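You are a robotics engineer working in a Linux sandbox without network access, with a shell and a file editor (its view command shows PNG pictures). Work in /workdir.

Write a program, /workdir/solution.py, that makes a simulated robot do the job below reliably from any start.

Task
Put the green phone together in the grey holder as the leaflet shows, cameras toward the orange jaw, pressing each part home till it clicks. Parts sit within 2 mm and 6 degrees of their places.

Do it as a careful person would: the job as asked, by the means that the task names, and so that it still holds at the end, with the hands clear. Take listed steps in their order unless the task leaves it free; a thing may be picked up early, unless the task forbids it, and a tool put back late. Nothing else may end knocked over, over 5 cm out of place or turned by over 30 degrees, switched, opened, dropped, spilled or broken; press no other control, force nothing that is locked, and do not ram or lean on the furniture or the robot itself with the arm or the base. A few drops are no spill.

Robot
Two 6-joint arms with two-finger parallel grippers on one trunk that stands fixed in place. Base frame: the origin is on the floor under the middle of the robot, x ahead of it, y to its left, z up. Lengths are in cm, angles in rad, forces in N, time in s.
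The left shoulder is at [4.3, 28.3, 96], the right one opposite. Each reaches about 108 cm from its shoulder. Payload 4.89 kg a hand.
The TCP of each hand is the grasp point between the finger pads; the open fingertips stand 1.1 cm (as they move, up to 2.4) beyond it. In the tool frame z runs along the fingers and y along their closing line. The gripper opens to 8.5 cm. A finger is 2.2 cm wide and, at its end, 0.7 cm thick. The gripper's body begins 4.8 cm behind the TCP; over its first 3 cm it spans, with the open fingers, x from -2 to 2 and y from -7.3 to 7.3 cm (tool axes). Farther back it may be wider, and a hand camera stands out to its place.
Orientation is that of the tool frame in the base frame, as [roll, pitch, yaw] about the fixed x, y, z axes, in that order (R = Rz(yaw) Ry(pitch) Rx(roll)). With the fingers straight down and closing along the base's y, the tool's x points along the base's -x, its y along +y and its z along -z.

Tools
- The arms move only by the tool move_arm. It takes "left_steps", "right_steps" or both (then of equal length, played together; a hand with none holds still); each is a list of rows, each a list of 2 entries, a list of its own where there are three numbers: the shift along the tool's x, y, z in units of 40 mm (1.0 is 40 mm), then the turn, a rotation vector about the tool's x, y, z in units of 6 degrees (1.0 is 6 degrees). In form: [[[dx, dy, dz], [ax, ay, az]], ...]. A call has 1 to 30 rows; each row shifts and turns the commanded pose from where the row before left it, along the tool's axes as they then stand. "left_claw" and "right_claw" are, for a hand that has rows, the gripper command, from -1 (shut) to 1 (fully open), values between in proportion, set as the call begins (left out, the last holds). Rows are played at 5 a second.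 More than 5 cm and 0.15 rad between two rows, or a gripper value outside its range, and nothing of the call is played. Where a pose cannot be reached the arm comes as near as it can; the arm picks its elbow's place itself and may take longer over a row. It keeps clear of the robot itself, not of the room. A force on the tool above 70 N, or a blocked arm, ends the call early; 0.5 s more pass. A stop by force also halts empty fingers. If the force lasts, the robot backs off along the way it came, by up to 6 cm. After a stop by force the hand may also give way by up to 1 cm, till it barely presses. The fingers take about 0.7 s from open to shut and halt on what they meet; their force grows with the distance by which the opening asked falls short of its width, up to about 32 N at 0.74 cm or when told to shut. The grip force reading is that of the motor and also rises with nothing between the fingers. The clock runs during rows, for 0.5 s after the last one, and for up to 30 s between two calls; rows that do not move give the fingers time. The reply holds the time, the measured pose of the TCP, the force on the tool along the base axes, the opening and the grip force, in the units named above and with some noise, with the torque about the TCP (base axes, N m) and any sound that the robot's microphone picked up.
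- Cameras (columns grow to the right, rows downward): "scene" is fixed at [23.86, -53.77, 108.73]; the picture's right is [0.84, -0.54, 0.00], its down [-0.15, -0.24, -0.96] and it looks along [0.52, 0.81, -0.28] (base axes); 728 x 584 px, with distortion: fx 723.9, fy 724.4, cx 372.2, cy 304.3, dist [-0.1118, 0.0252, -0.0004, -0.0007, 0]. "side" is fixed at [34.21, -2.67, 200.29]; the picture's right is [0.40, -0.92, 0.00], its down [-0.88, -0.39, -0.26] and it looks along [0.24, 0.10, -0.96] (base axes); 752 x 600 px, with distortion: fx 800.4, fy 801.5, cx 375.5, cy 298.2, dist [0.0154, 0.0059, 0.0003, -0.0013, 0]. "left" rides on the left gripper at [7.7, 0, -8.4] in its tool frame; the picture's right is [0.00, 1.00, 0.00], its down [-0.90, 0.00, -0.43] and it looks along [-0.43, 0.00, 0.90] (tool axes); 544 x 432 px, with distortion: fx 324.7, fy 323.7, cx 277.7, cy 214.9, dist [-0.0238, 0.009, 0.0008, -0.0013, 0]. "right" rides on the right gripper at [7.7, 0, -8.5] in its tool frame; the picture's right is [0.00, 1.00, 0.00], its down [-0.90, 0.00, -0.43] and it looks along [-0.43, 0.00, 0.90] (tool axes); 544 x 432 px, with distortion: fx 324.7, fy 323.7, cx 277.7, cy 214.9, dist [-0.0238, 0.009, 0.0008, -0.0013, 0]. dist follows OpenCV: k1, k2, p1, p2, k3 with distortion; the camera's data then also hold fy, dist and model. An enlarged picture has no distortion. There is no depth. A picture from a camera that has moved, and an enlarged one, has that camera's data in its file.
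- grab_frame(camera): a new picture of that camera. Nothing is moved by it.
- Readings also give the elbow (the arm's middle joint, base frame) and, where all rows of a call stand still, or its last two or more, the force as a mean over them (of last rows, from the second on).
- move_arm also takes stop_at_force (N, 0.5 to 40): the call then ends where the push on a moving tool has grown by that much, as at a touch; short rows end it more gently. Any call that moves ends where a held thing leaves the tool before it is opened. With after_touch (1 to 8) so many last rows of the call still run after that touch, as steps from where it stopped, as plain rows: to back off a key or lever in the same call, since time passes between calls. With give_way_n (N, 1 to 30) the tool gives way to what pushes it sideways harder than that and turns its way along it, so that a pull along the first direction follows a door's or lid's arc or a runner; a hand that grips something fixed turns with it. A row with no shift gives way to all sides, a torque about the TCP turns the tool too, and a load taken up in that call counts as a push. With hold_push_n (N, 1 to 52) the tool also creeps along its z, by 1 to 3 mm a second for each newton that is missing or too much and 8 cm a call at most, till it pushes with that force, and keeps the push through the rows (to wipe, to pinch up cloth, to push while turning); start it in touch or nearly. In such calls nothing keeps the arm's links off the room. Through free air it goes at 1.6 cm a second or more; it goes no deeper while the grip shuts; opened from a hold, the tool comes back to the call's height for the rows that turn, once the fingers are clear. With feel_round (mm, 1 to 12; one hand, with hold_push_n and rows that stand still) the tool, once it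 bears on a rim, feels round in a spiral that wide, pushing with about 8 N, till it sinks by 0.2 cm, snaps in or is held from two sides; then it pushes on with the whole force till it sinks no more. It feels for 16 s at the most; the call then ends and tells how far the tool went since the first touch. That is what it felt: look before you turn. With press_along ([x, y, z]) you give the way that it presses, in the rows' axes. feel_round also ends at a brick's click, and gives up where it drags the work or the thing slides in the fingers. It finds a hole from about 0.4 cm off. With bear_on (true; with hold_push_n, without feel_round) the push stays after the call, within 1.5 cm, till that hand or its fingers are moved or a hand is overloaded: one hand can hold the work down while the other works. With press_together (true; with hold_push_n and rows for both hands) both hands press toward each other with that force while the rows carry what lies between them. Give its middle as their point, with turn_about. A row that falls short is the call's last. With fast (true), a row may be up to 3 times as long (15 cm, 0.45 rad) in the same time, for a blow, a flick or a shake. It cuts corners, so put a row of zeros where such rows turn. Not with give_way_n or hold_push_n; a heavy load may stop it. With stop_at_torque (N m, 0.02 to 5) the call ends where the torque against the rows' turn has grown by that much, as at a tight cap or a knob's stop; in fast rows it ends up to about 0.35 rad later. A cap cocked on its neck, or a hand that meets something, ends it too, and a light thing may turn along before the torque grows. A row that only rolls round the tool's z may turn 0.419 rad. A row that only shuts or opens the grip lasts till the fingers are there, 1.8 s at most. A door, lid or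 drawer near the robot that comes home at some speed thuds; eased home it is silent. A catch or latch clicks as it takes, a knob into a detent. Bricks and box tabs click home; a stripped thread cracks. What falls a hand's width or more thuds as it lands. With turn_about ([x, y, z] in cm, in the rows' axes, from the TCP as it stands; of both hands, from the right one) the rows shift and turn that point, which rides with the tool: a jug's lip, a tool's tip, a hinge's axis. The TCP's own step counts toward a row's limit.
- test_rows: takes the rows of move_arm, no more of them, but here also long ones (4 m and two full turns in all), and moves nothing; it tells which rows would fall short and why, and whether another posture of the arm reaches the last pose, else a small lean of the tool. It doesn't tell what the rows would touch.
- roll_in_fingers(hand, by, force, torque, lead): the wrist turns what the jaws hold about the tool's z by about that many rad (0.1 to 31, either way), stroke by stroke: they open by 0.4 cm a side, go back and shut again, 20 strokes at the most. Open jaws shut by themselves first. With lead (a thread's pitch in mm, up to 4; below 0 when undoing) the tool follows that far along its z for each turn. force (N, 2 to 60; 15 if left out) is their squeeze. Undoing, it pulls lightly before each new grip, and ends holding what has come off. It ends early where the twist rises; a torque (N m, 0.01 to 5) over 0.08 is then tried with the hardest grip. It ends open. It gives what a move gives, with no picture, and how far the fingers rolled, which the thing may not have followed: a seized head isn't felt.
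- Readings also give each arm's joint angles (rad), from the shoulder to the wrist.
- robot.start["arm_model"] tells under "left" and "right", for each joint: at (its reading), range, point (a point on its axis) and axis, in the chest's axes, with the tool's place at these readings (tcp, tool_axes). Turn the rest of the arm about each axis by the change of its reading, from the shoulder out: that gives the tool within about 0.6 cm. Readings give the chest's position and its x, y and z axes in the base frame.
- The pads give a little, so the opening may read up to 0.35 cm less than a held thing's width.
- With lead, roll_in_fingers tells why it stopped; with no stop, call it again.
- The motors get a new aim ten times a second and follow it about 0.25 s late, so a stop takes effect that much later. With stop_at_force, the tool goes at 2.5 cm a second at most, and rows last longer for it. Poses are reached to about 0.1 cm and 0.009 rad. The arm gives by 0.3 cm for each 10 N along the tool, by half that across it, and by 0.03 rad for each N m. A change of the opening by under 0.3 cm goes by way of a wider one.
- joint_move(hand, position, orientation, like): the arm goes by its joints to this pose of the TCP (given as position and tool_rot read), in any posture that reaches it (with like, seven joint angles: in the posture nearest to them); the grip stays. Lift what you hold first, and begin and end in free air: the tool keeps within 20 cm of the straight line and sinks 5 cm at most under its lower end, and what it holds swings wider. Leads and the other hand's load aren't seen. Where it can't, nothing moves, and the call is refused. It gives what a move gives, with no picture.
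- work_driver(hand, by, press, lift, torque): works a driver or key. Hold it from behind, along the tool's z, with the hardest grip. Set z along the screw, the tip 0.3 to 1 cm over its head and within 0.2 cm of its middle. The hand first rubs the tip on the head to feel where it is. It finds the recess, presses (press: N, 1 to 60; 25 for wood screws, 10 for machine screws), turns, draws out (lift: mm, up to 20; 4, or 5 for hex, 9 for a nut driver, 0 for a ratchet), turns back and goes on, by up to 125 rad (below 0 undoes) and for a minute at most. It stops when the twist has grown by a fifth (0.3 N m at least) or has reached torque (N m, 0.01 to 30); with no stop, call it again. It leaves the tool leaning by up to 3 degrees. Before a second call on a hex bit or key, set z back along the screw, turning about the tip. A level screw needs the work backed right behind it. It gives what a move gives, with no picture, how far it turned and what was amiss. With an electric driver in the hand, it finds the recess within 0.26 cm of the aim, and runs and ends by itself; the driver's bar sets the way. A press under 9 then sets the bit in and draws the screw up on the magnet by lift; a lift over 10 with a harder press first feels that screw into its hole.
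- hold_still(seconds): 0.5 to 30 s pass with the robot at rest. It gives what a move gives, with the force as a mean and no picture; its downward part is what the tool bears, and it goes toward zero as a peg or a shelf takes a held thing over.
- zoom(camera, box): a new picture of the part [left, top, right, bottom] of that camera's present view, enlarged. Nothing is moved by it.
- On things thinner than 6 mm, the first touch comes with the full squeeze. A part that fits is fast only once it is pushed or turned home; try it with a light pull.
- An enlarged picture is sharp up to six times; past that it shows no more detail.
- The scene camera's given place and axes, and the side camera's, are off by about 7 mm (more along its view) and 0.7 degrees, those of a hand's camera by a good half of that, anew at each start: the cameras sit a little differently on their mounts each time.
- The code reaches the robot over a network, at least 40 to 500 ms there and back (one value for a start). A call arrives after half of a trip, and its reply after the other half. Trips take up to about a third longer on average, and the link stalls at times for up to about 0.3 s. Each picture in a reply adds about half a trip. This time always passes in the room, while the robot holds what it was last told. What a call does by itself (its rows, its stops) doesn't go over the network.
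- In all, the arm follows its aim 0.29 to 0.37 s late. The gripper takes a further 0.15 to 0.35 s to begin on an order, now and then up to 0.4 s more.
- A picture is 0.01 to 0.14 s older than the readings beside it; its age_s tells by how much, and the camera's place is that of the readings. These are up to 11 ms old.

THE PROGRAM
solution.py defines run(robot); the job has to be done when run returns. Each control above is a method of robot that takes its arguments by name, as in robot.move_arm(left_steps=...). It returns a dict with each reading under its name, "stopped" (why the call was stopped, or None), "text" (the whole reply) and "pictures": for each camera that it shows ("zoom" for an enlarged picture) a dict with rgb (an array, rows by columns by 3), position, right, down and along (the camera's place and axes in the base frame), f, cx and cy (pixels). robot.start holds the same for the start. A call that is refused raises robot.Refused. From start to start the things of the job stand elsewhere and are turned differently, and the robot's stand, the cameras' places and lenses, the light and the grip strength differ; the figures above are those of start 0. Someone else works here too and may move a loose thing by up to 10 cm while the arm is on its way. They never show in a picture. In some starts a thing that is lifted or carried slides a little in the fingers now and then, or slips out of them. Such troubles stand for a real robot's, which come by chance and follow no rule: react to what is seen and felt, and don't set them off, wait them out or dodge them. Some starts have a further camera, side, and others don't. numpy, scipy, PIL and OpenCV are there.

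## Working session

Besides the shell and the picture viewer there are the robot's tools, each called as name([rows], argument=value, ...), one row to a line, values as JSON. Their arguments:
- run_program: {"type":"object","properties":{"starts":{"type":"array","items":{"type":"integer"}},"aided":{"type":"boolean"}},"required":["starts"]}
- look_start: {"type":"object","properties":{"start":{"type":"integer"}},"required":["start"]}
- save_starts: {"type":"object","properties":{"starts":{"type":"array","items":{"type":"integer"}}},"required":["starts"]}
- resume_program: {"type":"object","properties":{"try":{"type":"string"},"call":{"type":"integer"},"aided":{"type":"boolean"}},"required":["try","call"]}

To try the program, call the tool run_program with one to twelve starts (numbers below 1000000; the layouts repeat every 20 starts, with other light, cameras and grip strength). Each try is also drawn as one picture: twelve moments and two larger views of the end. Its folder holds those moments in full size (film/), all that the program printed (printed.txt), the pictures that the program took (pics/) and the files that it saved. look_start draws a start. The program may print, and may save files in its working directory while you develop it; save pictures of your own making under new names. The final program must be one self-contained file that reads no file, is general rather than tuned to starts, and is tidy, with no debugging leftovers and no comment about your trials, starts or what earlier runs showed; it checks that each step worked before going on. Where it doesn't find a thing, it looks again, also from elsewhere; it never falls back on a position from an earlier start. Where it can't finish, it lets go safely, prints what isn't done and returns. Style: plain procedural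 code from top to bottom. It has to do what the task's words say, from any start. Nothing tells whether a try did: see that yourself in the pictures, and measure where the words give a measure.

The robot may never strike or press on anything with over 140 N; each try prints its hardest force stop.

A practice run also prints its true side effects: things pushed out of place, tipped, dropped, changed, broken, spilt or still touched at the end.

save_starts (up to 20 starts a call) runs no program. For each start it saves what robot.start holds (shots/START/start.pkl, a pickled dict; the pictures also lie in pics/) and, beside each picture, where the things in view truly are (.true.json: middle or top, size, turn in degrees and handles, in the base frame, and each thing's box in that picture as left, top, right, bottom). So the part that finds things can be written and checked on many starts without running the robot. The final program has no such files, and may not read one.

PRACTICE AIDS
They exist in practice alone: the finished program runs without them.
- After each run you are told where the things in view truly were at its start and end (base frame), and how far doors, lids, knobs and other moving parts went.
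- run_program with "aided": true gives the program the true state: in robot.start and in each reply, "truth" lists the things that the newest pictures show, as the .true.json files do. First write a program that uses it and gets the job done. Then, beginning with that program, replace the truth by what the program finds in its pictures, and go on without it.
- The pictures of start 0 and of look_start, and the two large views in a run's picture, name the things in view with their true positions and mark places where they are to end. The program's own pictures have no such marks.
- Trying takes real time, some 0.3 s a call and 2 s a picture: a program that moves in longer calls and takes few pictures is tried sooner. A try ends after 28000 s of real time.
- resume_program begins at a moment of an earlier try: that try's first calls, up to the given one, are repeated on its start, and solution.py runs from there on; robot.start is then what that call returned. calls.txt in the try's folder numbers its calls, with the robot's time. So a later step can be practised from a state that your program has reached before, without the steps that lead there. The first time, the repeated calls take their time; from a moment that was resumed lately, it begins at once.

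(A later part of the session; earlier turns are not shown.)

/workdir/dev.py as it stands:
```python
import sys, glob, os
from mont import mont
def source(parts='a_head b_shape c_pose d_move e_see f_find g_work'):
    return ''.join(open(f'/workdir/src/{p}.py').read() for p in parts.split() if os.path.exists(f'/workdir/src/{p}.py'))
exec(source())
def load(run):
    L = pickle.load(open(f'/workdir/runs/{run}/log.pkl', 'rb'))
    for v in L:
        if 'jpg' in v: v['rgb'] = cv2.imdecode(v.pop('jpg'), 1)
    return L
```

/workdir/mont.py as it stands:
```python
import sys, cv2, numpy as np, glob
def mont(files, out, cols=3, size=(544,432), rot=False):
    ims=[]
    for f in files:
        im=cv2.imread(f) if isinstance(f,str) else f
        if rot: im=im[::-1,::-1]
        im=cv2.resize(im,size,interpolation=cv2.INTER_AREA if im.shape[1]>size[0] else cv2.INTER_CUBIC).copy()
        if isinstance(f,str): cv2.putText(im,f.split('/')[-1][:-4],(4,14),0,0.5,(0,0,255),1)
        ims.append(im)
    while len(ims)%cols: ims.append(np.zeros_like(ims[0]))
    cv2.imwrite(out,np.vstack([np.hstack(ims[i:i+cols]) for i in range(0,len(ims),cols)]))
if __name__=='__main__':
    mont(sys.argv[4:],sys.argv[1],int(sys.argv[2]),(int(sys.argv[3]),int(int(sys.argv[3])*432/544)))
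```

```bash
cd /workdir; sed -n 1,400p runs/018_start21/moves.txt | awk '/scout l frame/{f=1} /main board/{f=0} f' | cut -c1-210 | head -90
```

```text
    # scout l frame q 0.90 [68.07 12.04 75.23] [0. 0. 0.] views [13] 
 32 l t 54.6 n 11 at [71.99 14.99 88.54] miss [ 0.04 -0.05  0.04] rot [-4.  2. -4.] F [0.32, 0.04, -0.31] w 6.84 0.0 q4 1.41 
 34 l t 56.1 n 4 at [71.97  9.06 88.51] miss [0.02 0.02 0.01] rot [-4.  2. -4.] F [0.24, -0.08, -0.08] w 6.84 0.0 q4 1.31 
    # measure l frame q 0.97 [-0.04  0.01  0.01] [-0.1  0.1  0.2] views [14, 15] 
    # lies l frame q 0.00 [-1.96 12.04 -0.79] [-0.1  0.1  0.2] views [] 
 36 l t 60.2 n 5 at [68.02 12.1  78.85] miss [-0.01  0.04  0.02] rot [-2.  4.  2.] F [-0.1, 0.26, -0.13] w 6.63 0.0 q4 1.56 
    # check l frame q 0.92 [-0.    0.01  0.01] [-0.  -0.1 -0. ] views [16] 
 38 l t 61.7 n 1 at [68.02 12.   77.98] miss [-0.01 -0.06  0.05] rot [-2.  4.  2.] F [0.3, -0.3, -0.7] w 6.63 0.0 q4 1.57 
 39 l t 63.7 n 7 at [68.02 12.05 77.03] miss [-0.01 -0.01 -0.  ] rot [-2.  4.  2.] F [-0.6, 0.6, 0.8] w 6.63 0.1 q4 1.57 
 40 l t 64.6 n 1 at [68.02 12.06 77.03] miss [-0.01  0.   -0.  ] rot [-2.  4.  2.] F [0.7, 0.5, 0.8] w 6.63 0.1 q4 1.57 
 41 l t 66.5 n 1 at [68.02 12.05 77.03] miss [-0.   -0.01 -0.  ] rot [-2.  4.  2.] F [0.03, 0.22, 0.1] w 6.04 0.2 q4 1.57 
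 42 l t 68.0 n 1 at [68.02 12.05 77.01] miss [-0.   -0.   -0.02] rot [-2.  3.  2.] F [-0.23, 0.23, 1.04] w 5.82 2.3 q4 1.57 
 43 l t 69.2 n 1 at [68.02 12.05 77.01] miss [-0.   -0.   -0.01] rot [-2.  3.  2.] F [-0.12, -0.15, 0.77] w 5.82 12.4 q4 1.57 
 44 l t 70.3 n 2 at [68.   12.17 79.42] miss [-0.02  0.12 -0.04] rot [-2.  4.  2.] F [-0.6, 0.4, -1.1] w 5.82 12.9 q4 1.56 
 45 l t 72.0 n 5 at [70.01  0.02 79.34] miss [0.03 0.01 0.04] rot [-1.  1.  4.] F [-0.6, 0.5, -0.6] w 5.82 12.6 q4 1.27 
    # held l frame q 0.91 [-0.    0.01 -0.  ] [-0.  -0.2  0. ] views [17] 
    # slid l frame q 0.91 [-0.    0.01 -0.  ] [-0.  -0.2  0. ] views [17] 
 47 l t 73.5 n 1 at [69.96 -0.06 78.5 ] miss [-0.03 -0.05  0.05] rot [-1. -2.  4.] F [-0.3, 0.8, -1.3] w 5.82 12.0 q4 1.27 
 48 l t 74.3 n 1 at [70.    0.03 78.37] miss [ 0.01  0.04 -0.08] rot [-1. -2.  4.] F [-0.9, 0.2, 0.2] w 5.82 12.4 q4 1.27 
 49 l t 75.2 n 1 at [69.99  0.04 78.46] miss [0.   0.05 0.01] rot [-1. -2.  4.] F [-0.6, 0.5, 0.0] w 5.82 12.2 q4 1.27 
 50 l t 76.0 n 1 at [69.99 -0.06 78.47] miss [ 0.   -0.05  0.02] rot [-1. -2.  4.] F [0.5, 0.0, -0.7] w 5.82 12.7 q4 1.27 
 51 l t 76.9 n 1 at [69.99 -0.06 78.47] miss [ 0.   -0.05  0.02] rot [-1. -2.  4.] F [0.6, -0.3, -0.6] w 5.82 12.4 q4 1.27 
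 52 l t 77.7 n 1 at [70.01  0.05 78.45] miss [0.02 0.06 0.  ] rot [-1. -2.  4.] F [0.0, -0.7, -0.6] w 5.82 12.8 q4 1.27 
 53 l t 78.6 n 1 at [69.95 -0.06 78.44] miss [-0.04 -0.05 -0.01] rot [-1. -2.  4.] F [0.3, 0.5, -0.4] w 5.82 12.8 q4 1.27 
 54 l t 79.5 n 1 at [70.01  0.02 78.43] miss [ 0.02  0.03 -0.02] rot [-1. -2.  4.] F [0.1, 0.0, -0.2] w 5.82 12.9 q4 1.27 
 55 l t 81.5 n 7 at [69.98  0.01 77.95] miss [-0.01  0.02  0.45] rot [-1. -2.  2.] F [-0.1, -0.1, 0.5] w 5.82 13.0 q4 1.28 stopped in row 6 (
    # touch l frame q 0.00 [-0.    0.01  0.15] [-0.1 -0.1  0.1] views [] 
 56 l t 83.1 n 2 at [69.98  0.02 77.83] miss [0.   0.01 0.  ] rot [-1. -2.  2.] F [-0.7, -0.6, -0.7] w 6.1 0.1 q4 1.28 
    # released l frame q 0.00 [69.98  0.02 77.83] [-179.8   -0.2 -179.8] views [] 
 57 l t 84.2 n 2 at [69.92  0.05 80.2 ] miss [-0.06  0.03  0.  ] rot [-1. -2.  2.] F [0.4, 0.8, -0.4] w 6.15 0.0 q4 1.27 
 58 l t 85.8 n 5 at [73.82  3.09 89.29] miss [-0.05  0.08 -0.01] rot [-4.  4.  4.] F [0.2, 0.23, 0.47] w 6.86 0.0 q4 1.12 
 60 l t 87.4 n 4 at [73.83 -2.96 89.23] miss [-0.04  0.03 -0.07] rot [-4.  4.  4.] F [0.0, -0.44, 0.1] w 6.86 0.1 q4 0.96 
    # measure l frame q 0.92 [-0.01  0.03  0.16] [-0.3 -0.1  0.2] views [18, 19] 
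    # lies l frame q 0.00 [-0.01  0.03  0.16] [-0.3 -0.1  0.2] views [] 
 62 l t 91.0 n 6 at [70.67  0.08 80.89] miss [0.11 0.03 0.09] rot [-1.  3.  0.] F [-0.1, 0.21, -0.07] w 0.02 18.4 q4 1.41 
 63 l t 92.0 n 1 at [70.56  0.03 79.81] miss [ 0.   -0.02  0.01] rot [-1.  3.  0.] F [-0.1, 0.5, 0.2] w 0.02 18.6 q4 1.42 
 64 l t 94.1 n 12 at [70.52 -0.05 79.02] miss [-0.04 -0.1   0.92] rot [-1.  3.  0.] F [0.1, 0.0, 0.5] w 0.02 13.1 q4 1.42 stopped in row 7 (
    # press l frame q 3.00 [-0.06 -0.07 -0.12] [-0.3  0.1  0.2] views [] 
 65 l t 95.1 n 2 at [70.51 -0.03 80.66] miss [-0.01  0.02 -0.02] rot [-1.  3.  0.] F [-0.4, -0.7, 0.7] w 0.02 18.8 q4 1.41 
 66 l t 96.8 n 5 at [73.89  3.05 89.42] miss [ 0.03  0.   -0.04] rot [-0. -4.  4.] F [-0.31, 0.06, 0.29] w 6.84 0.2 q4 1.12 
 68 l t 98.3 n 4 at [73.96 -2.9  89.42] miss [ 0.1   0.05 -0.04] rot [-0. -4.  4.] F [-0.32, -0.34, 0.06] w 6.84 0.0 q4 0.96 
    # measure l frame q 0.90 [-0.   -0.03  0.01] [ 0.1  0.1 -0. ] views [20, 21] 
    # lies l frame q 0.00 [-0.01  0.    0.17] [-0.1 -0.   0.2] views [] 
 70 l t 103.0 n 11 at [71.27  3.63 89.99] miss [-0.04 -0.03 -0.01] rot [-1. -1. -4.] F [-0.13, 0.07, -0.12] w 8.53 0.0 q4 1.22 
 72 l t 106.2 n 12 at [73.85 -4.97 89.06] miss [-0.01 -0.01  0.02] rot [-0.  3.  0.] F [-0.01, 0.13, -0.09] w 8.53 0.0 q4 0.50 
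 74 l t 108.0 n 5 at [73.85  3.14 90.08] miss [-0.01  0.13  0.08] rot [-2. -0.  1.] F [-0.31, 0.24, 0.03] w 8.53 0.0 q4 1.11 
 76 l t 109.9 n 6 at [66.73 -0.06 90.12] miss [ 0.02 -0.07 -0.05] rot [-1. -0. -0.] F [-0.52, -0.18, 0.57] w 8.53 0.2 q4 1.67 
 78 l t 112.1 n 7 at [73.84  4.99 89.05] miss [-0.02  0.01  0.01] rot [ 0. -0. -2.] F [-0.02, -0.08, -0.01] w 8.53 0.0 q4 1.35 
 80 l t 115.2 n 12 at [71.28 -3.68 89.93] miss [-0.03 -0.05 -0.07] rot [-5.  2.  0.] F [-0.29, -0.18, 0.03] w 8.53 0.0 q4 1.04 
    # calibrate l frame q 0.85 [70.02  0.02 76.11] [0.  0.  0.1] views [22, 23, 24, 25, 26, 27] [ 0.611  0.157 -0.593 -0.012  0.003 -0.005]
 82 l t 123.9 n 13 at [51.92 40.03 99.91] miss [-0.08  0.03 -0.09] rot [-4. -0.  2.] F [0.0, -1.1, -0.5] w 8.53 0.2 q4 2.00 
 83 r t 127.5 n 15 at [71.23  3.66 89.88] miss [-0.08 -0.   -0.12] rot [-3.  7. -0.] F [0.19, 0.44, 0.18] w 8.53 0.0 q4 1.03 
 85 r t 130.8 n 12 at [73.81 -4.9  89.09] miss [-0.05  0.06  0.05] rot [-2.  3.  1.] F [0.02, -0.11, 0.12] w 8.53 0.1 q4 1.34 
 87 r t 132.5 n 5 at [73.75  2.99 90.  ] miss [-0.11 -0.02 -0.  ] rot [-1.  2.  0.] F [-0.1, 0.01, 0.26] w 8.53 0.1 q4 0.95 
 89 r t 134.5 n 6 at [66.78 -0.09 90.27] miss [ 0.07 -0.1   0.1 ] rot [1. 7. 2.] F [-0.38, -0.45, 0.44] w 8.53 0.1 q4 1.67 
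 91 r t 136.6 n 7 at [73.88  5.08 88.94] miss [ 0.02  0.1  -0.1 ] rot [ 0. -0. -2.] F [-0.38, -0.17, 0.39] w 8.53 0.0 q4 0.49 
 93 r t 139.8 n 12 at [71.26 -3.59 90.1 ] miss [-0.05  0.04  0.1 ] rot [ 1.  2. -4.] F [0.01, -0.1, -0.19] w 8.53 0.0 q4 1.22 
    # calibrate r frame q 0.86 [70.02  0.01 76.14] [ 0.  0. -0.] views [28, 29, 30, 31, 32, 33] [-0.022 -0.257 -0.143 -0.001  0.     0.002]
 95 r t 148.2 n 11 at [ 65.67 -15.99 106.73] miss [ 0.02 -0.   -0.04] rot [-4. -0.  2.] F [-0.5, -0.06, 0.11] w 8.53 0.1 q4 1.34 
```

```bash
cd /workdir; tail -25 runs/008_start1/printed.txt | cut -c1-230; grep -c . runs/008_start1/calls.txt; sed -n 40,62p runs/008_start1/calls.txt | cut -c1-200
```

```text
time: 51.2
left_position: [69.96, -0.01, 77.78]
left_tool_rot: [3.138, 0.004, 3.141]
left_wrist_force: [2.3, 2.6, -4.0]
left_mean force: [1.61, 2.15, -3.24]
left_ft_torque: [0.0, -0.1, -0.01]
left_opening: 5.79
left_grasp_force: 43.4
left_joint angles: [0.407, 0.871, 0.0, 1.278, 2.15, 1.576, 0.407]
left_elbow: [35.63, 28.55, 123.78]
right_position: [49.98, -40.01, 99.78]
right_tool_rot: [3.14, -0.002, 3.142]
right_wrist_force: [0.0, 0.1, 1.1]
right_mean force: [-0.11, 0.23, 0.09]
right_ft_torque: [0.03, 0.04, -0.01]
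right_opening: 8.53
right_grasp_force: 0.1
right_joint angles: [-0.265, -0.108, 0.0, 2.051, 1.941, 1.569, -0.265]
right_elbow: [1.86, -40.01, 138.37]
left joints allow a turn about the tool's z of: [3.316, -2.618]
chest position: [0.01, -0.01, 96.0]
chest axes: [[1.0, 0.0, -0.0001], [0.0, 1.0, 0.0], [0.0001, 0.0, 1.0]]
again l t 52.5 at [69.96 -0.01 77.78] err [-0.01  0.1  -0.04] F [0.1 2.5 1. ] M [0.02, -0.06, -0.01] w 5.79 43.7  left joints allow a turn about the tool's z of: [3.316, -2.618]
open l t 54.4 at [69.96 -0.13 77.78] err [-0.01 -0.02 -0.04] F [0.14 0.61 0.17] M [-0.02, 0.01, 0.01] w 6.93 0.1  left joints allow a turn about the tool's z of: [3.316, -2.618]
   truth {'name': 'bare phone frame', 'centre': [70.0, 0.0, 76.3], 'size': [5.8, 13.0, 0.6], 'yaw': -90.0, 'tilt': 0, 'foot_top_z': [76.0, 76.6]}
52
40 44.8 s move_arm
41 46.0 s move_arm
42 47.3 s move_arm
43 48.6 s move_arm
44 49.9 s move_arm
45 51.2 s move_arm
46 52.5 s move_arm
47 54.4 s move_arm
48 55.9 s move_arm
49 55.9 s zoom
50 58.4 s move_arm
51 60.1 s move_arm
52 62.8 s move_arm
```

```bash
cd /workdir; grep -n -i "heard\|stopped" runs/008_start1/printed.txt | cut -c1-250; grep -v "^left_\|^right_\|^chest\|^time\|^left joints" runs/008_start1/printed.txt | tail -22 | cut -c1-150; grep -h -o "heard[^|]*" runs/018*/moves.txt | sort | uniq -c
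cat > summ.py <<'E'
import sys, pickle, numpy as np, glob
from scipy.spatial.transform import Rotation
from numpy.linalg import inv
np.set_printoptions(suppress=True, linewidth=200, precision=2)
for d in sorted(sum([glob.glob(f'/workdir/runs/{a}*') for a in sys.argv[1:]], [])):
    N = pickle.load(open(d + '/notes.pkl', 'rb')); out = []; last = None
    for n in N:
        if n['name'] != last: out.append('\n  %-9s' % n['name'][:9]); last = n['name']
        k = n['kind']; rel = inv(n['ref']) @ n['pose'] if n['ref'] is not None and n['ref'].shape == (4, 4) else n['pose']
        e = Rotation.from_matrix(rel[:3, :3]).as_euler('xyz', degrees=True); p = rel[:3, 3]
        f = lambda a: ','.join('%d' % round(100 * x) for x in a)
        if k == 'measure': out.append('M%d' % (100 * n['share']))
        elif k == 'scout': out.append('s%d' % (100 * n['share']))
        elif k == 'calibrate': out.append('CAL%s%d' % (n['side'][0], 100 * n['share']))
        elif k == 'check': out.append('%s:c%d' % (n['side'][0], 100 * n['share']))
        elif k == 'held': out.append('h%d' % (100 * n['share']))
        elif k == 'slid' and (abs(p).max() > .15 or abs(e[1]) > 2.5): out.append('SLID%d(%s p%.0f)' % (100 * n['share'], f(p), e[1]))
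        elif k == 'touch': out.append('t(%s)' % f(p))
        elif k == 'press': out.append('P%d%s' % (n['share'], '!' * n['clicked']))
        elif k == 'lies' and np.linalg.norm(p) < 2: out.append('[%s %.0f,%.0f,%.0f]' % (f(p), *e))
    print(d.split('/')[-1], ' '.join(out))
E
python3 summ.py 018
```

```text
15:step l t 29.3 at [69.96  0.01 77.83] err [-0.01  0.12  0.31] F [-3.44  2.85  7.46] M [-0.4, 0.27, 0.13] w 5.79 43.3  left joints allow a turn about the tool's z of: [3.316, -2.618] | heard: snap
step l t 29.3 at [69.96  0.01 77.83] err [-0.01  0.12  0.31] F [-3.44  2.85  7.46] M [-0.4, 0.27, 0.13] w 5.79 43.3  left joints allow a turn about th
step l t 30.6 at [69.96 -0.   77.82] err [-0.01  0.11  0.4 ] F [-3.2   2.79  7.42] M [-0.6, 0.16, 0.11] w 5.79 44.1  left joints allow a turn about th
step l t 31.8 at [69.96 -0.   77.82] err [-0.01  0.11  0.5 ] F [-2.98  2.21 10.96] M [-0.41, 0.15, 0.12] w 5.79 43.4  left joints allow a turn about t
step l t 33.1 at [69.96 -0.   77.81] err [-0.01  0.11  0.59] F [-2.92  1.8  10.55] M [-0.6, 0.18, 0.14] w 5.79 43.3  left joints allow a turn about th
step l t 34.4 at [69.96 -0.01 77.8 ] err [-0.01  0.1   0.68] F [-3.25  2.28 12.32] M [0.02, 0.1, 0.06] w 5.79 43.2  left joints allow a turn about the
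step l t 35.7 at [69.96 -0.01 77.78] err [-0.01  0.1   0.76] F [-3.87  2.27 14.79] M [0.5, -0.07, -0.09] w 5.79 43.8  left joints allow a turn about t
step l t 37.0 at [69.96 -0.01 77.78] err [-0.01  0.1   0.86] F [-7.01  6.65 19.32] M [0.12, 0.03, -0.01] w 5.79 43.8  left joints allow a turn about t
   truth {'name': 'bare phone frame', 'centre': [70.0, 0.0, 76.3], 'size': [5.8, 13.0, 0.6], 'yaw': -90.0, 'tilt': 0, 'foot_top_z': [76.0, 76.6]}
back l t 38.3 at [69.96 -0.01 77.78] err [-0.01  0.1   0.76] F [-4.02  2.47 14.99] M [0.11, 0.07, -0.02] w 5.79 43.8  left joints allow a turn about t
back l t 39.6 at [69.96 -0.01 77.78] err [-0.01  0.1   0.66] F [-3.94  2.31 14.78] M [0.07, 0.06, -0.03] w 5.79 43.5  left joints allow a turn about t
back l t 40.9 at [69.96 -0.01 77.78] err [-0.01  0.1   0.56] F [-2.46  2.01 11.25] M [0.11, 0.03, 0.0] w 5.79 43.7  left joints allow a turn about the
back l t 42.2 at [69.96 -0.01 77.78] err [-0.01  0.1   0.46] F [-2.32  1.75 10.7 ] M [0.12, 0.07, -0.01] w 5.79 43.5  left joints allow a turn about t
back l t 43.5 at [69.96 -0.01 77.78] err [-0.01  0.1   0.36] F [-2.11  1.77  8.68] M [0.07, 0.04, -0.01] w 5.79 43.4  left joints allow a turn about t
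back l t 44.8 at [69.96 -0.01 77.78] err [-0.01  0.1   0.26] F [-1.37  0.66  6.77] M [0.09, -0.03, 0.01] w 5.79 43.3  left joints allow a turn about t
back l t 46.0 at [69.96 -0.01 77.78] err [-0.01  0.1   0.16] F [-0.52  3.06  5.13] M [0.05, 0.0, -0.03] w 5.79 43.9  left joints allow a turn about th
back l t 47.3 at [69.96 -0.01 77.78] err [-0.01  0.1   0.06] F [0.62 2.51 1.31] M [0.0, -0.03, -0.03] w 5.79 43.8  left joints allow a turn about the 
back l t 48.6 at [69.96 -0.01 77.78] err [-0.01  0.1  -0.04] F [0.4  2.77 0.98] M [0.07, -0.04, -0.02] w 5.79 44.0  left joints allow a turn about the
back l t 49.9 at [69.96 -0.01 77.78] err [-0.01  0.1  -0.14] F [ 1.31  2.25 -1.19] M [0.02, -0.04, -0.01] w 5.79 43.7  left joints allow a turn about 
back l t 51.2 at [69.96 -0.01 77.78] err [-0.01  0.1  -0.24] F [ 1.61  2.15 -3.24] M [0.0, -0.1, -0.01] w 5.79 43.4  left joints allow a turn about th
again l t 52.5 at [69.96 -0.01 77.78] err [-0.01  0.1  -0.04] F [0.1 2.5 1. ] M [0.02, -0.06, -0.01] w 5.79 43.7  left joints allow a turn about the t
open l t 54.4 at [69.96 -0.13 77.78] err [-0.01 -0.02 -0.04] F [0.14 0.61 0.17] M [-0.02, 0.01, 0.01] w 6.93 0.1  left joints allow a turn about the t
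   truth {'name': 'bare phone frame', 'centre': [70.0, 0.0, 76.3], 'size': [5.8, 13.0, 0.6], 'yaw': -90.0, 'tilt': 0, 'foot_top_z': [76.0, 76.6]}
     33 heard: snap 
018_start21 
  holder    s36 CALl73 CALr83 
  frame     s89 M97 l:c92 h90 t(0,1,15) M92 [-1,3,16 -0,-0,0] P3 M90 [-1,0,17 -0,-0,0] CALl84 CALr85 
  main boar s71 M86 r:c93 h82 t(3,-4,21) M98 [-6,-4,14 0,0,-0] P3! M78 [-7,-4,-1 -0,-0,-0] 
  earpiece  s82 M100 r:c100 h91 t(6,5,14) h100 t(4,1,14) M100 [-2,0,13 0,-0,-0] P3! M100 [-5,-1,0 0,-0,-0] 
  main came s71 M99 r:c100 h99 t(-3,4,20) M99 [-6,-5,13 -0,-0,-0] P3! M99 [-8,-1,1 0,-0,-0] 
  wide came s65 M100 r:c100 h100 t(1,2,22) M87 [-3,-2,11 0,-0,-0] P3! M87 [-9,0,1 0,0,0] 
  usb board s48 M90 r:c83 h43 SLID53(3,0,3 p-6) t(3,-1,30) M87 [-4,0,15 -0,-1,-1] P3! M76 [-4,-1,-1 -0,-0,-1] 
  vibration s79 M95 r:c100 h92 t(-4,1,16) M99 [-3,4,15 -0,-0,-0] P3! M100 [-3,2,1 0,-0,-0] 
  loudspeak s60 M100 r:c100 h99 t(2,-2,5) M93 [-4,0,14 0,-0,-0] P3! M94 [-5,0,0 0,-0,-0] 
  battery   s75 M88 l:c100 h96 t(-3,-1,3) M100 [-2,0,-1 0,-0,-0] 
  board cov s85 M100 r:c100 h100 t(-1,2,26) M100 [-2,-1,17 0,-0,-1] P3! M100 [-4,0,4 0,-0,-1] 
  port cove s90 M95 r:c100 h100 SLID97(-3,-1,8 p-11) t(7,0,23) h99 SLID97(-8,0,5 p-11) t(1,-5,24) M95 [-1,0,19 0,-0,-1] P3! M96 [-1,-1,3 0,-0,-1] 
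  back shel s54 M92 l:c78 h77 t(2,-3,0) M77 [-9,2,2 1,-0,0] P3! M92 [-2,-2,-10 -1,-0,-0]
018_start44 
  holder    s28 CALl77 CALr76 
  frame     s88 M96 l:c94 h86 t(3,3,17) M89 [0,1,16 -0,-0,-0] P3 M89 [1,0,17 -0,-0,0] CALl81 CALr78 
  main boar s74 M95 r:c91 h86 t(-1,2,27) M83 [-4,3,13 0,-0,-0] P3! M87 [-2,1,1 0,0,-0] 
  earpiece  s80 M100 r:c100 h81 t(3,-7,16) h100 t(-4,-2,13) M72 [-1,6,15 0,-0,-0] P3! M74 [1,5,-2 0,-1,-0] 
  main came s72 M99 r:c100 h100 t(5,-3,16) h99 t(-3,3,16) M98 [-4,3,15 0,-0,-0] P3! M99 [-4,5,1 0,-0,-0] 
  wide came s69 M87 r:c100 h100 t(2,-3,20) M86 [-6,4,13 1,0,0] P3! M93 [-7,4,1 0,-0,0] 
  usb board s48 M91 r:c93 h79 SLID37(46,7,-55 p4) t(6,-5,27) h61 SLID49(28,5,-32 p8) t(-9,-3,27) h61 SLID43(26,5,-31 p8) t(-4,5,21) M70 [-1,-2,13 0,-1,0] P3! M79 [-5,-2,2 -0,-1,0] 
  vibration s76 M89 r:c100 h92 t(3,-1,15) M99 [0,-1,15 -0,0,-1] P3! M100 [-4,5,3 0,-0,-1] 
  loudspeak s65 M93 r:c100 h99 t(0,0,10) M90 [-6,1,14 0,-0,-0] P3! M92 [-3,0,3 0,-0,-0] 
  battery   s77 M86 l:c100 M31 M40 s73 M94 l:c100 M96 l:c100 M95 l:c100 M95 l:c100 M95 l:c100 M95 l:c100 M95 l:c100 M95 l:c100 M40 s68 M40 s29 M32 M22 s20 s55 M93 l:c100 h97 t(-9,-3,8) h100 t(1,3,-3) M98 [-2,4,-2 0,-0,-1] 
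  board cov s88 M100 r:c100 h100 t(5,-1,30) h100 t(8,0,32) h100 t(7,-2,32) h100 t(-3,-2,32) M100 [-4,-3,21 0,0,-1] P3! M99 [-5,2,6 0,-0,-1] 
  port cove s89 M88 r:c100 h100 SLID90(-2,-1,0 p-11) t(2,3,24) M91 [-5,1,20 1,-0,-1] P3! M97 [-2,-3,8 0,-0,-1] 
  back shel s49 M90 l:c87 M92 l:c89 M90 l:c88 M92 l:c89 M91 l:c89 M91 l:c89 M92 l:c88 h88 t(-1,0,3) M93 [5,1,-15 1,-0,-0]
018_start56 
  holder    s46 CALl77 CALr82 
  frame     s72 M95 l:c92 h87 t(6,-1,17) h88 t(-2,0,18) M90 [-3,-3,14 -0,0,-0] P3 M87 [-3,-2,16 -0,0,-0] CALl74 CALr83 
  main boar s70 M88 r:c88 h79 t(-5,-2,43) h74 t(5,-1,43) M81 [-3,5,13 0,-0,1] P3! M80 [-3,6,-1 0,-0,1] 
  earpiece  s81 M100 r:c100 h100 t(14,-6,14) h99 t(10,3,2) h100 t(12,5,4) h100 t(4,-9,7) h98 t(4,5,7) M76 [-3,4,13 0,0,-0] P3! M89 [-4,4,2 0,-1,-1] 
  main came s72 M99 r:c100 h92 t(1,10,12) h96 t(-2,-2,18) M99 [-3,-3,15 -0,-0,-0] P3! M99 [1,5,2 -0,-0,-0] 
  wide came s62 M97 r:c100 h97 t(6,-3,22) h100 t(-2,7,24) h99 t(-4,4,24) M71 [1,3,16 0,-0,-0] P3! M79 [-4,6,5 0,-0,-0] 
  usb board s53 M87 r:c83 h80 t(10,-1,29) h85 SLID41(28,4,-33 p7) t(-1,-8,32) h87 SLID42(28,4,-32 p7) t(2,-8,30) h90 SLID40(26,4,-32 p7) t(-4,4,29) M69 [8,7,12 -0,-1,0] P3! M78 [1,6,9 -1,0,-1] 
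  vibration s75 M95 r:c100 h96 t(6,2,15) h91 t(8,-6,18) h93 t(3,3,14) M100 [3,4,16 -0,0,0] P3! M100 [0,1,2 -0,0,-0] 
  loudspeak s62 M99 r:c100 h97 t(0,8,11) M87 [3,2,0 -0,-0,0] 
  battery   s65 M87 l:c99 h98 t(4,-1,-1) M90 [5,1,0 0,-0,-0] 
  board cov s87 M97 r:c100 h100 t(0,-4,29) M99 [5,9,18 0,-0,3] P3! M100 [3,6,4 0,-0,3] 
  port cove s92 M85 r:c100 h100 t(5,9,37) h100 t(-5,0,37) M90 [7,3,17 -0,0,0] P3! M94 [7,3,2 -0,-0,0] 
  back shel s41 M91 l:c94 h82 SLID74(-17,1,11 p-1) t(5,-2,-2) M78 [-5,0,-7 1,-1,0]
```

```bash
cd /workdir; awk '/scout l battery/{f=1} /board cover/{f=0} f' runs/018_start44/moves.txt | sed 's/rot \[[^]]*\] //' | cut -c1-170 | head -48; echo ......;  awk '/scout l back shell/{f=1} f' runs/018_start44/moves.txt | sed 's/rot \[[^]]*\] //' | cut -c1-170 | head -22
```

```text
    # scout l battery q 0.78 [77.92 15.24 75.22] [0. 0. 0.] views [101] 
408 l t 625.5 n 14 at [82.49 17.91 81.06] miss [ 0.05 -0.33  0.14] F [0.65, 0.06, -0.27] w 5.53 0.0 q4 1.10 
410 l t 627.6 n 4 at [82.33 12.11 80.89] miss [-0.11 -0.13 -0.03] F [-0.08, -0.57, 0.14] w 5.53 0.1 q4 1.01 
    # measure l battery q 0.86 [-0.02 -0.08 -0.01] [0.  0.1 0. ] views [102, 103] 
    # lies l battery q 0.00 [ 8.59 20.2  -1.29] [ 0.   0.1 -0. ] views [] 
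412 l t 631.3 n 4 at [77.84 15.17 79.31] miss [-0.07  0.01  0.04] F [-0.36, 0.13, -0.02] w 5.33 0.0 q4 1.27 
    # check l battery q 1.00 [ 0.01 -0.01  0.01] [ 0.1 -0.2  0. ] views [104] 
414 l t 633.0 n 1 at [77.93 15.13 78.42] miss [ 0.02 -0.03  0.05] F [-0.5, -0.1, -0.6] w 5.33 0.1 q4 1.27 
415 l t 635.3 n 7 at [78.12 15.39 77.48] miss [0.21 0.23 0.01] F [0.2, 0.5, 0.3] w 5.33 0.0 q4 1.27 
416 l t 636.5 n 1 at [77.9  15.15 77.47] miss [-0.01 -0.01 -0.  ] F [0.3, -0.5, 0.4] w 5.33 0.1 q4 1.27 
417 l t 637.8 n 1 at [77.9  15.15 77.47] miss [-0. -0. -0.] F [0.15, 0.06, 0.04] w 4.72 0.0 q4 1.27 
418 l t 639.8 n 1 at [77.9  15.15 77.47] miss [-0. -0. -0.] F [-0.12, -0.03, 0.09] w 4.53 3.3 q4 1.27 
419 l t 642.0 n 1 at [77.9  15.15 77.48] miss [-0.   -0.    0.01] F [-0.07, -0.13, -0.04] w 4.53 19.9 q4 1.27 
420 l t 643.3 n 2 at [77.91 15.17 80.2 ] miss [0.01 0.02 0.03] F [0.0, -0.9, -0.7] w 4.53 20.0 q4 1.25 
421 l t 645.8 n 7 at [69.29 -5.   80.28] miss [-0.03  0.06  0.01] F [0.6, -0.2, -0.2] w 3.85 0.1 q4 1.17 stopped in row 7 (left hand): the held thing left the tool; the c
422 l t 646.9 n 1 at [69.29 -4.97 80.58] miss [ 0.    0.03 -0.01] F [0.4, -0.4, -0.5] w 3.85 0.1 q4 1.17 
423 l t 648.6 n 4 at [73.79 -2.1  83.75] miss [-0.03 -0.11  0.04] F [0.16, 0.42, 0.26] w 5.5 0.1 q4 1.05 
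425 l t 650.7 n 4 at [73.9  -7.95 83.6 ] miss [ 0.08  0.04 -0.11] F [0.2, -0.4, 0.02] w 5.5 0.1 q4 0.87 
    # measure l battery q 0.32 [-0.03 -0.02 -0.02] [-6.4  0.4  0.1] views [105, 106] 
427 l t 653.4 n 4 at [74.38 -1.63 81.56] miss [ 0.1  -0.05  0.1 ] F [-0.2, 0.74, -0.25] w 5.5 0.0 q4 1.05 
429 l t 655.5 n 4 at [74.07 -7.58 81.41] miss [-0.21  0.   -0.05] F [-0.02, -0.4, 0.08] w 5.5 0.1 q4 0.89 
    # measure l battery q 0.40 [-0.43 -0.08  0.5 ] [ 0.3 -0.5 -0. ] views [107, 108] 
431 l t 660.2 n 14 at [52.03 40.17 99.96] miss [ 0.03  0.17 -0.04] F [-0.6, -0.4, -0.1] w 5.5 0.2 q4 2.00 
432 r t 663.7 n 13 at [ 67.67  -4.96 120.85] miss [ 0.22  0.03 -0.19] F [-0.09, 0.32, 1.13] w 8.49 0.1 q4 0.59 
    # scout r battery q 0.73 [72.8   2.64 75.22] [0. 0. 0.] views [109] 
434 r t 668.4 n 11 at [ 51.92 -39.85 100.22] miss [-0.08  0.15  0.22] F [-0.5, 0.1, -1.0] w 8.49 0.0 q4 2.00 
435 l t 672.1 n 14 at [77.42  5.58 81.17] miss [ 0.1  -0.06  0.25] F [0.68, -0.36, -0.32] w 5.5 0.0 q4 1.10 
437 l t 674.2 n 4 at [77.36 -0.34 80.69] miss [ 0.04  0.02 -0.23] F [0.02, -0.24, -0.38] w 5.5 0.0 q4 0.96 
    # measure l battery q 0.95 [ 0.02  0.15 -0.59] [16.2 -0.  -0.2] views [110, 111] 
    # lies l battery q 0.00 [ 3.5   7.83 -1.87] [16.2 -0.  -0.2] views [] 
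439 l t 677.5 n 5 at [72.83  2.14 78.73] miss [ 0.01 -0.02  0.13] F [-0.09, 0.38, -0.22] w 5.34 0.1 q4 1.05 
    # check l battery q 1.00 [0.02 0.03 0.02] [-0.  -0.1 -0. ] views [112] 
441 l t 679.2 n 1 at [72.73  2.17 77.86] miss [-0.09  0.01  0.16] F [-0.3, 1.0, -0.2] w 5.34 0.0 q4 1.06 
442 l t 681.5 n 7 at [72.83  2.24 77.03] miss [0.01 0.08 0.23] F [0.1, -0.4, -0.6] w 5.34 0.0 q4 1.06 stopped in row 7 (
443 l t 683.0 n 3 at [72.8   2.19 80.28] miss [-0.03 -0.05  0.01] F [-0.3, 0.0, -0.2] w 5.34 0.0 q4 1.04 
444 l t 684.9 n 5 at [76.85  5.72 81.38] miss [-0.01 -0.07  0.14] F [0.44, -0.23, 0.05] w 5.51 0.0 q4 1.13 
446 l t 687.0 n 4 at [76.96 -0.29 81.11] miss [ 0.1  -0.08 -0.13] F [-0.36, -0.66, -0.12] w 5.51 0.1 q4 0.98 
    # measure l battery q 0.96 [0.01 0.   0.03] [ 0.  0. -0.] views [113, 114] 
    # lies l battery q 0.00 [ 3.51  7.83 -1.84] [16.3 -0.  -0.2] views [] 
448 l t 690.9 n 5 at [72.75  2.22 78.59] miss [-0.08  0.07 -0.04] F [-0.09, 0.4, 0.09] w 5.35 0.0 q4 1.05 
    # check l battery q 1.00 [-0.    0.02 -0.  ] [-0.1 -0.1 -0. ] views [115] 
450 l t 692.5 n 1 at [72.77  2.21 77.66] miss [-0.06  0.06 -0.07] F [-0.7, -0.2, 0.3] w 5.35 0.0 q4 1.05 
451 l t 694.9 n 6 at [72.86  2.15 77.03] miss [ 0.03 -0.    0.2 ] F [-0.8, 0.4, 0.1] w 5.35 0.3 q4 1.05 stopped in row 6 (
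452 l t 696.4 n 3 at [72.92  2.16 80.24] miss [ 0.06  0.01 -0.03] F [0.0, 0.1, 0.4] w 5.35 0.0 q4 1.03 
453 l t 698.3 n 5 at [77.    5.75 81.29] miss [ 0.13 -0.03  0.02] F [0.04, -0.29, 0.05] w 5.56 0.0 q4 1.12 
455 l t 700.4 n 4 at [76.72 -0.35 81.22] miss [-0.15 -0.13 -0.05] F [-0.14, -0.65, -0.12] w 5.56 0.0 q4 0.99 
    # measure l battery q 0.96 [ 0.01 -0.01 -0.02] [-0. -0.  0.] views [116, 117] 
    # lies l battery q 0.00 [ 3.52  7.82 -1.86] [16.3 -0.  -0.2] views [] 
......
    # scout l back shell q 0.50 [57.21 11.04 75.22] [  0.   0. -70.] views [172] 
685 l t 1041.7 n 11 at [61.2  14.07 88.21] miss [ 0.11  0.03 -0.31] F [0.11, 0.03, -0.59] w 6.81 0.1 q4 1.72 
687 l t 1043.8 n 4 at [60.99  7.92 88.55] miss [-0.1  -0.12  0.03] F [-0.23, -0.63, -0.04] w 6.81 0.1 q4 1.63 
    # measure l back shell q 0.90 [ 0.06 -0.14 -0.9 ] [ 3.4 -1.3  2.3] views [173, 174] 
    # lies l back shell q 0.00 [-12.9   15.99  -2.18] [  3.4  -1.3 -67.8] views [] 
689 l t 1048.1 n 11 at [56.81 11.06 78.18] miss [-0.16  0.13 -0.07] F [-0.02, -0.08, -0.09] w 6.63 0.1 q4 1.91 
    # check l back shell q 0.88 [-0.06  0.01  0.04] [ 0.2 -0.8 -0.1] views [175] 
691 l t 1049.7 n 1 at [56.9  10.91 77.3 ] miss [-0.07 -0.02 -0.05] F [0.1, -0.4, 0.3] w 6.63 0.1 q4 1.91 
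692 l t 1051.9 n 6 at [56.89 10.86 76.73] miss [-0.08 -0.07  0.28] F [-0.8, -0.2, 2.5] w 6.63 0.7 q4 1.91 
693 l t 1053.0 n 1 at [56.98 10.88 76.69] miss [ 0.01 -0.05  0.24] F [0.5, -0.3, 5.8] w 6.68 1.2 q4 1.91 
694 l t 1054.1 n 1 at [57.04 10.94 76.6 ] miss [0.07 0.01 0.15] F [1.7, -2.1, 7.8] w 6.73 2.4 q4 1.91 
695 l t 1055.2 n 1 at [57.04 10.94 76.57] miss [0.07 0.01 0.12] F [1.9, -1.5, 9.4] w 6.75 4.1 q4 1.92 
696 l t 1056.3 n 1 at [57.07 10.93 76.56] miss [0.1  0.   0.11] F [2.7, -1.2, 11.6] w 6.8 4.4 q4 1.92 
697 l t 1057.5 n 1 at [56.98 10.9  76.59] miss [ 0.01 -0.03  0.14] F [3.9, -1.1, 15.3] w 6.84 6.2 q4 1.92 
698 l t 1058.6 n 1 at [57.03 10.92 76.56] miss [ 0.06 -0.01  0.11] F [3.7, -1.5, 16.2] w 6.84 6.3 q4 1.92 
699 l t 1059.7 n 1 at [56.98 10.9  76.56] miss [ 0.01 -0.03  0.11] F [3.8, -0.6, 16.9] w 6.84 7.3 q4 1.92 
700 l t 1060.8 n 1 at [57.05 10.92 76.57] miss [ 0.08 -0.01  0.12] F [4.9, 0.8, 17.7] w 6.87 7.3 q4 1.92 
701 l t 1062.3 n 1 at [57.07 10.91 76.73] miss [ 0.05 -0.01  0.2 ] F [3.8, 0.14, 21.58] w 6.26 8.3 q4 1.92 
702 l t 1063.9 n 1 at [57.14 10.95 76.79] miss [0.07 0.04 0.06] F [4.77, 0.4, 23.38] w 6.04 10.2 q4 1.92 
703 l t 1066.1 n 1 at [56.96 10.88 76.85] miss [-0.16 -0.06  0.08] F [2.3, 0.73, 24.39] w 5.46 9.9 q4 1.92 
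704 l t 1069.1 n 1 at [56.85 10.84 76.98] miss [-0.16 -0.06  0.15] F [-0.29, -0.04, 0.28] w 6.59 0.2 q4 1.92 
705 l t 1070.6 n 3 at [56.76 11.11 78.7 ] miss [-0.14  0.25 -1.31] F [0.1, 0.2, -0.1] w 6.59 0.0 q4 1.91 
```

```bash
cd /workdir; cat > vw.py <<'E'
from dev import *
run=glob.glob(f'/workdir/runs/{sys.argv[1]}*')[0].split('/')[-1]; L=load(run); ims=[]
for i in sys.argv[2:]:
    im=L[int(i)]['rgb'][:,:,::-1].copy(); cv2.putText(im,i,(4,20),0,.7,(0,0,255),2); ims.append(im)
mont(ims,'/workdir/my/t.png',min(4,len(ims)),(400,318))
E
python3 vw.py 018_start44 109 110 112 134 172 173 175 193
```

```text
(no output)
```

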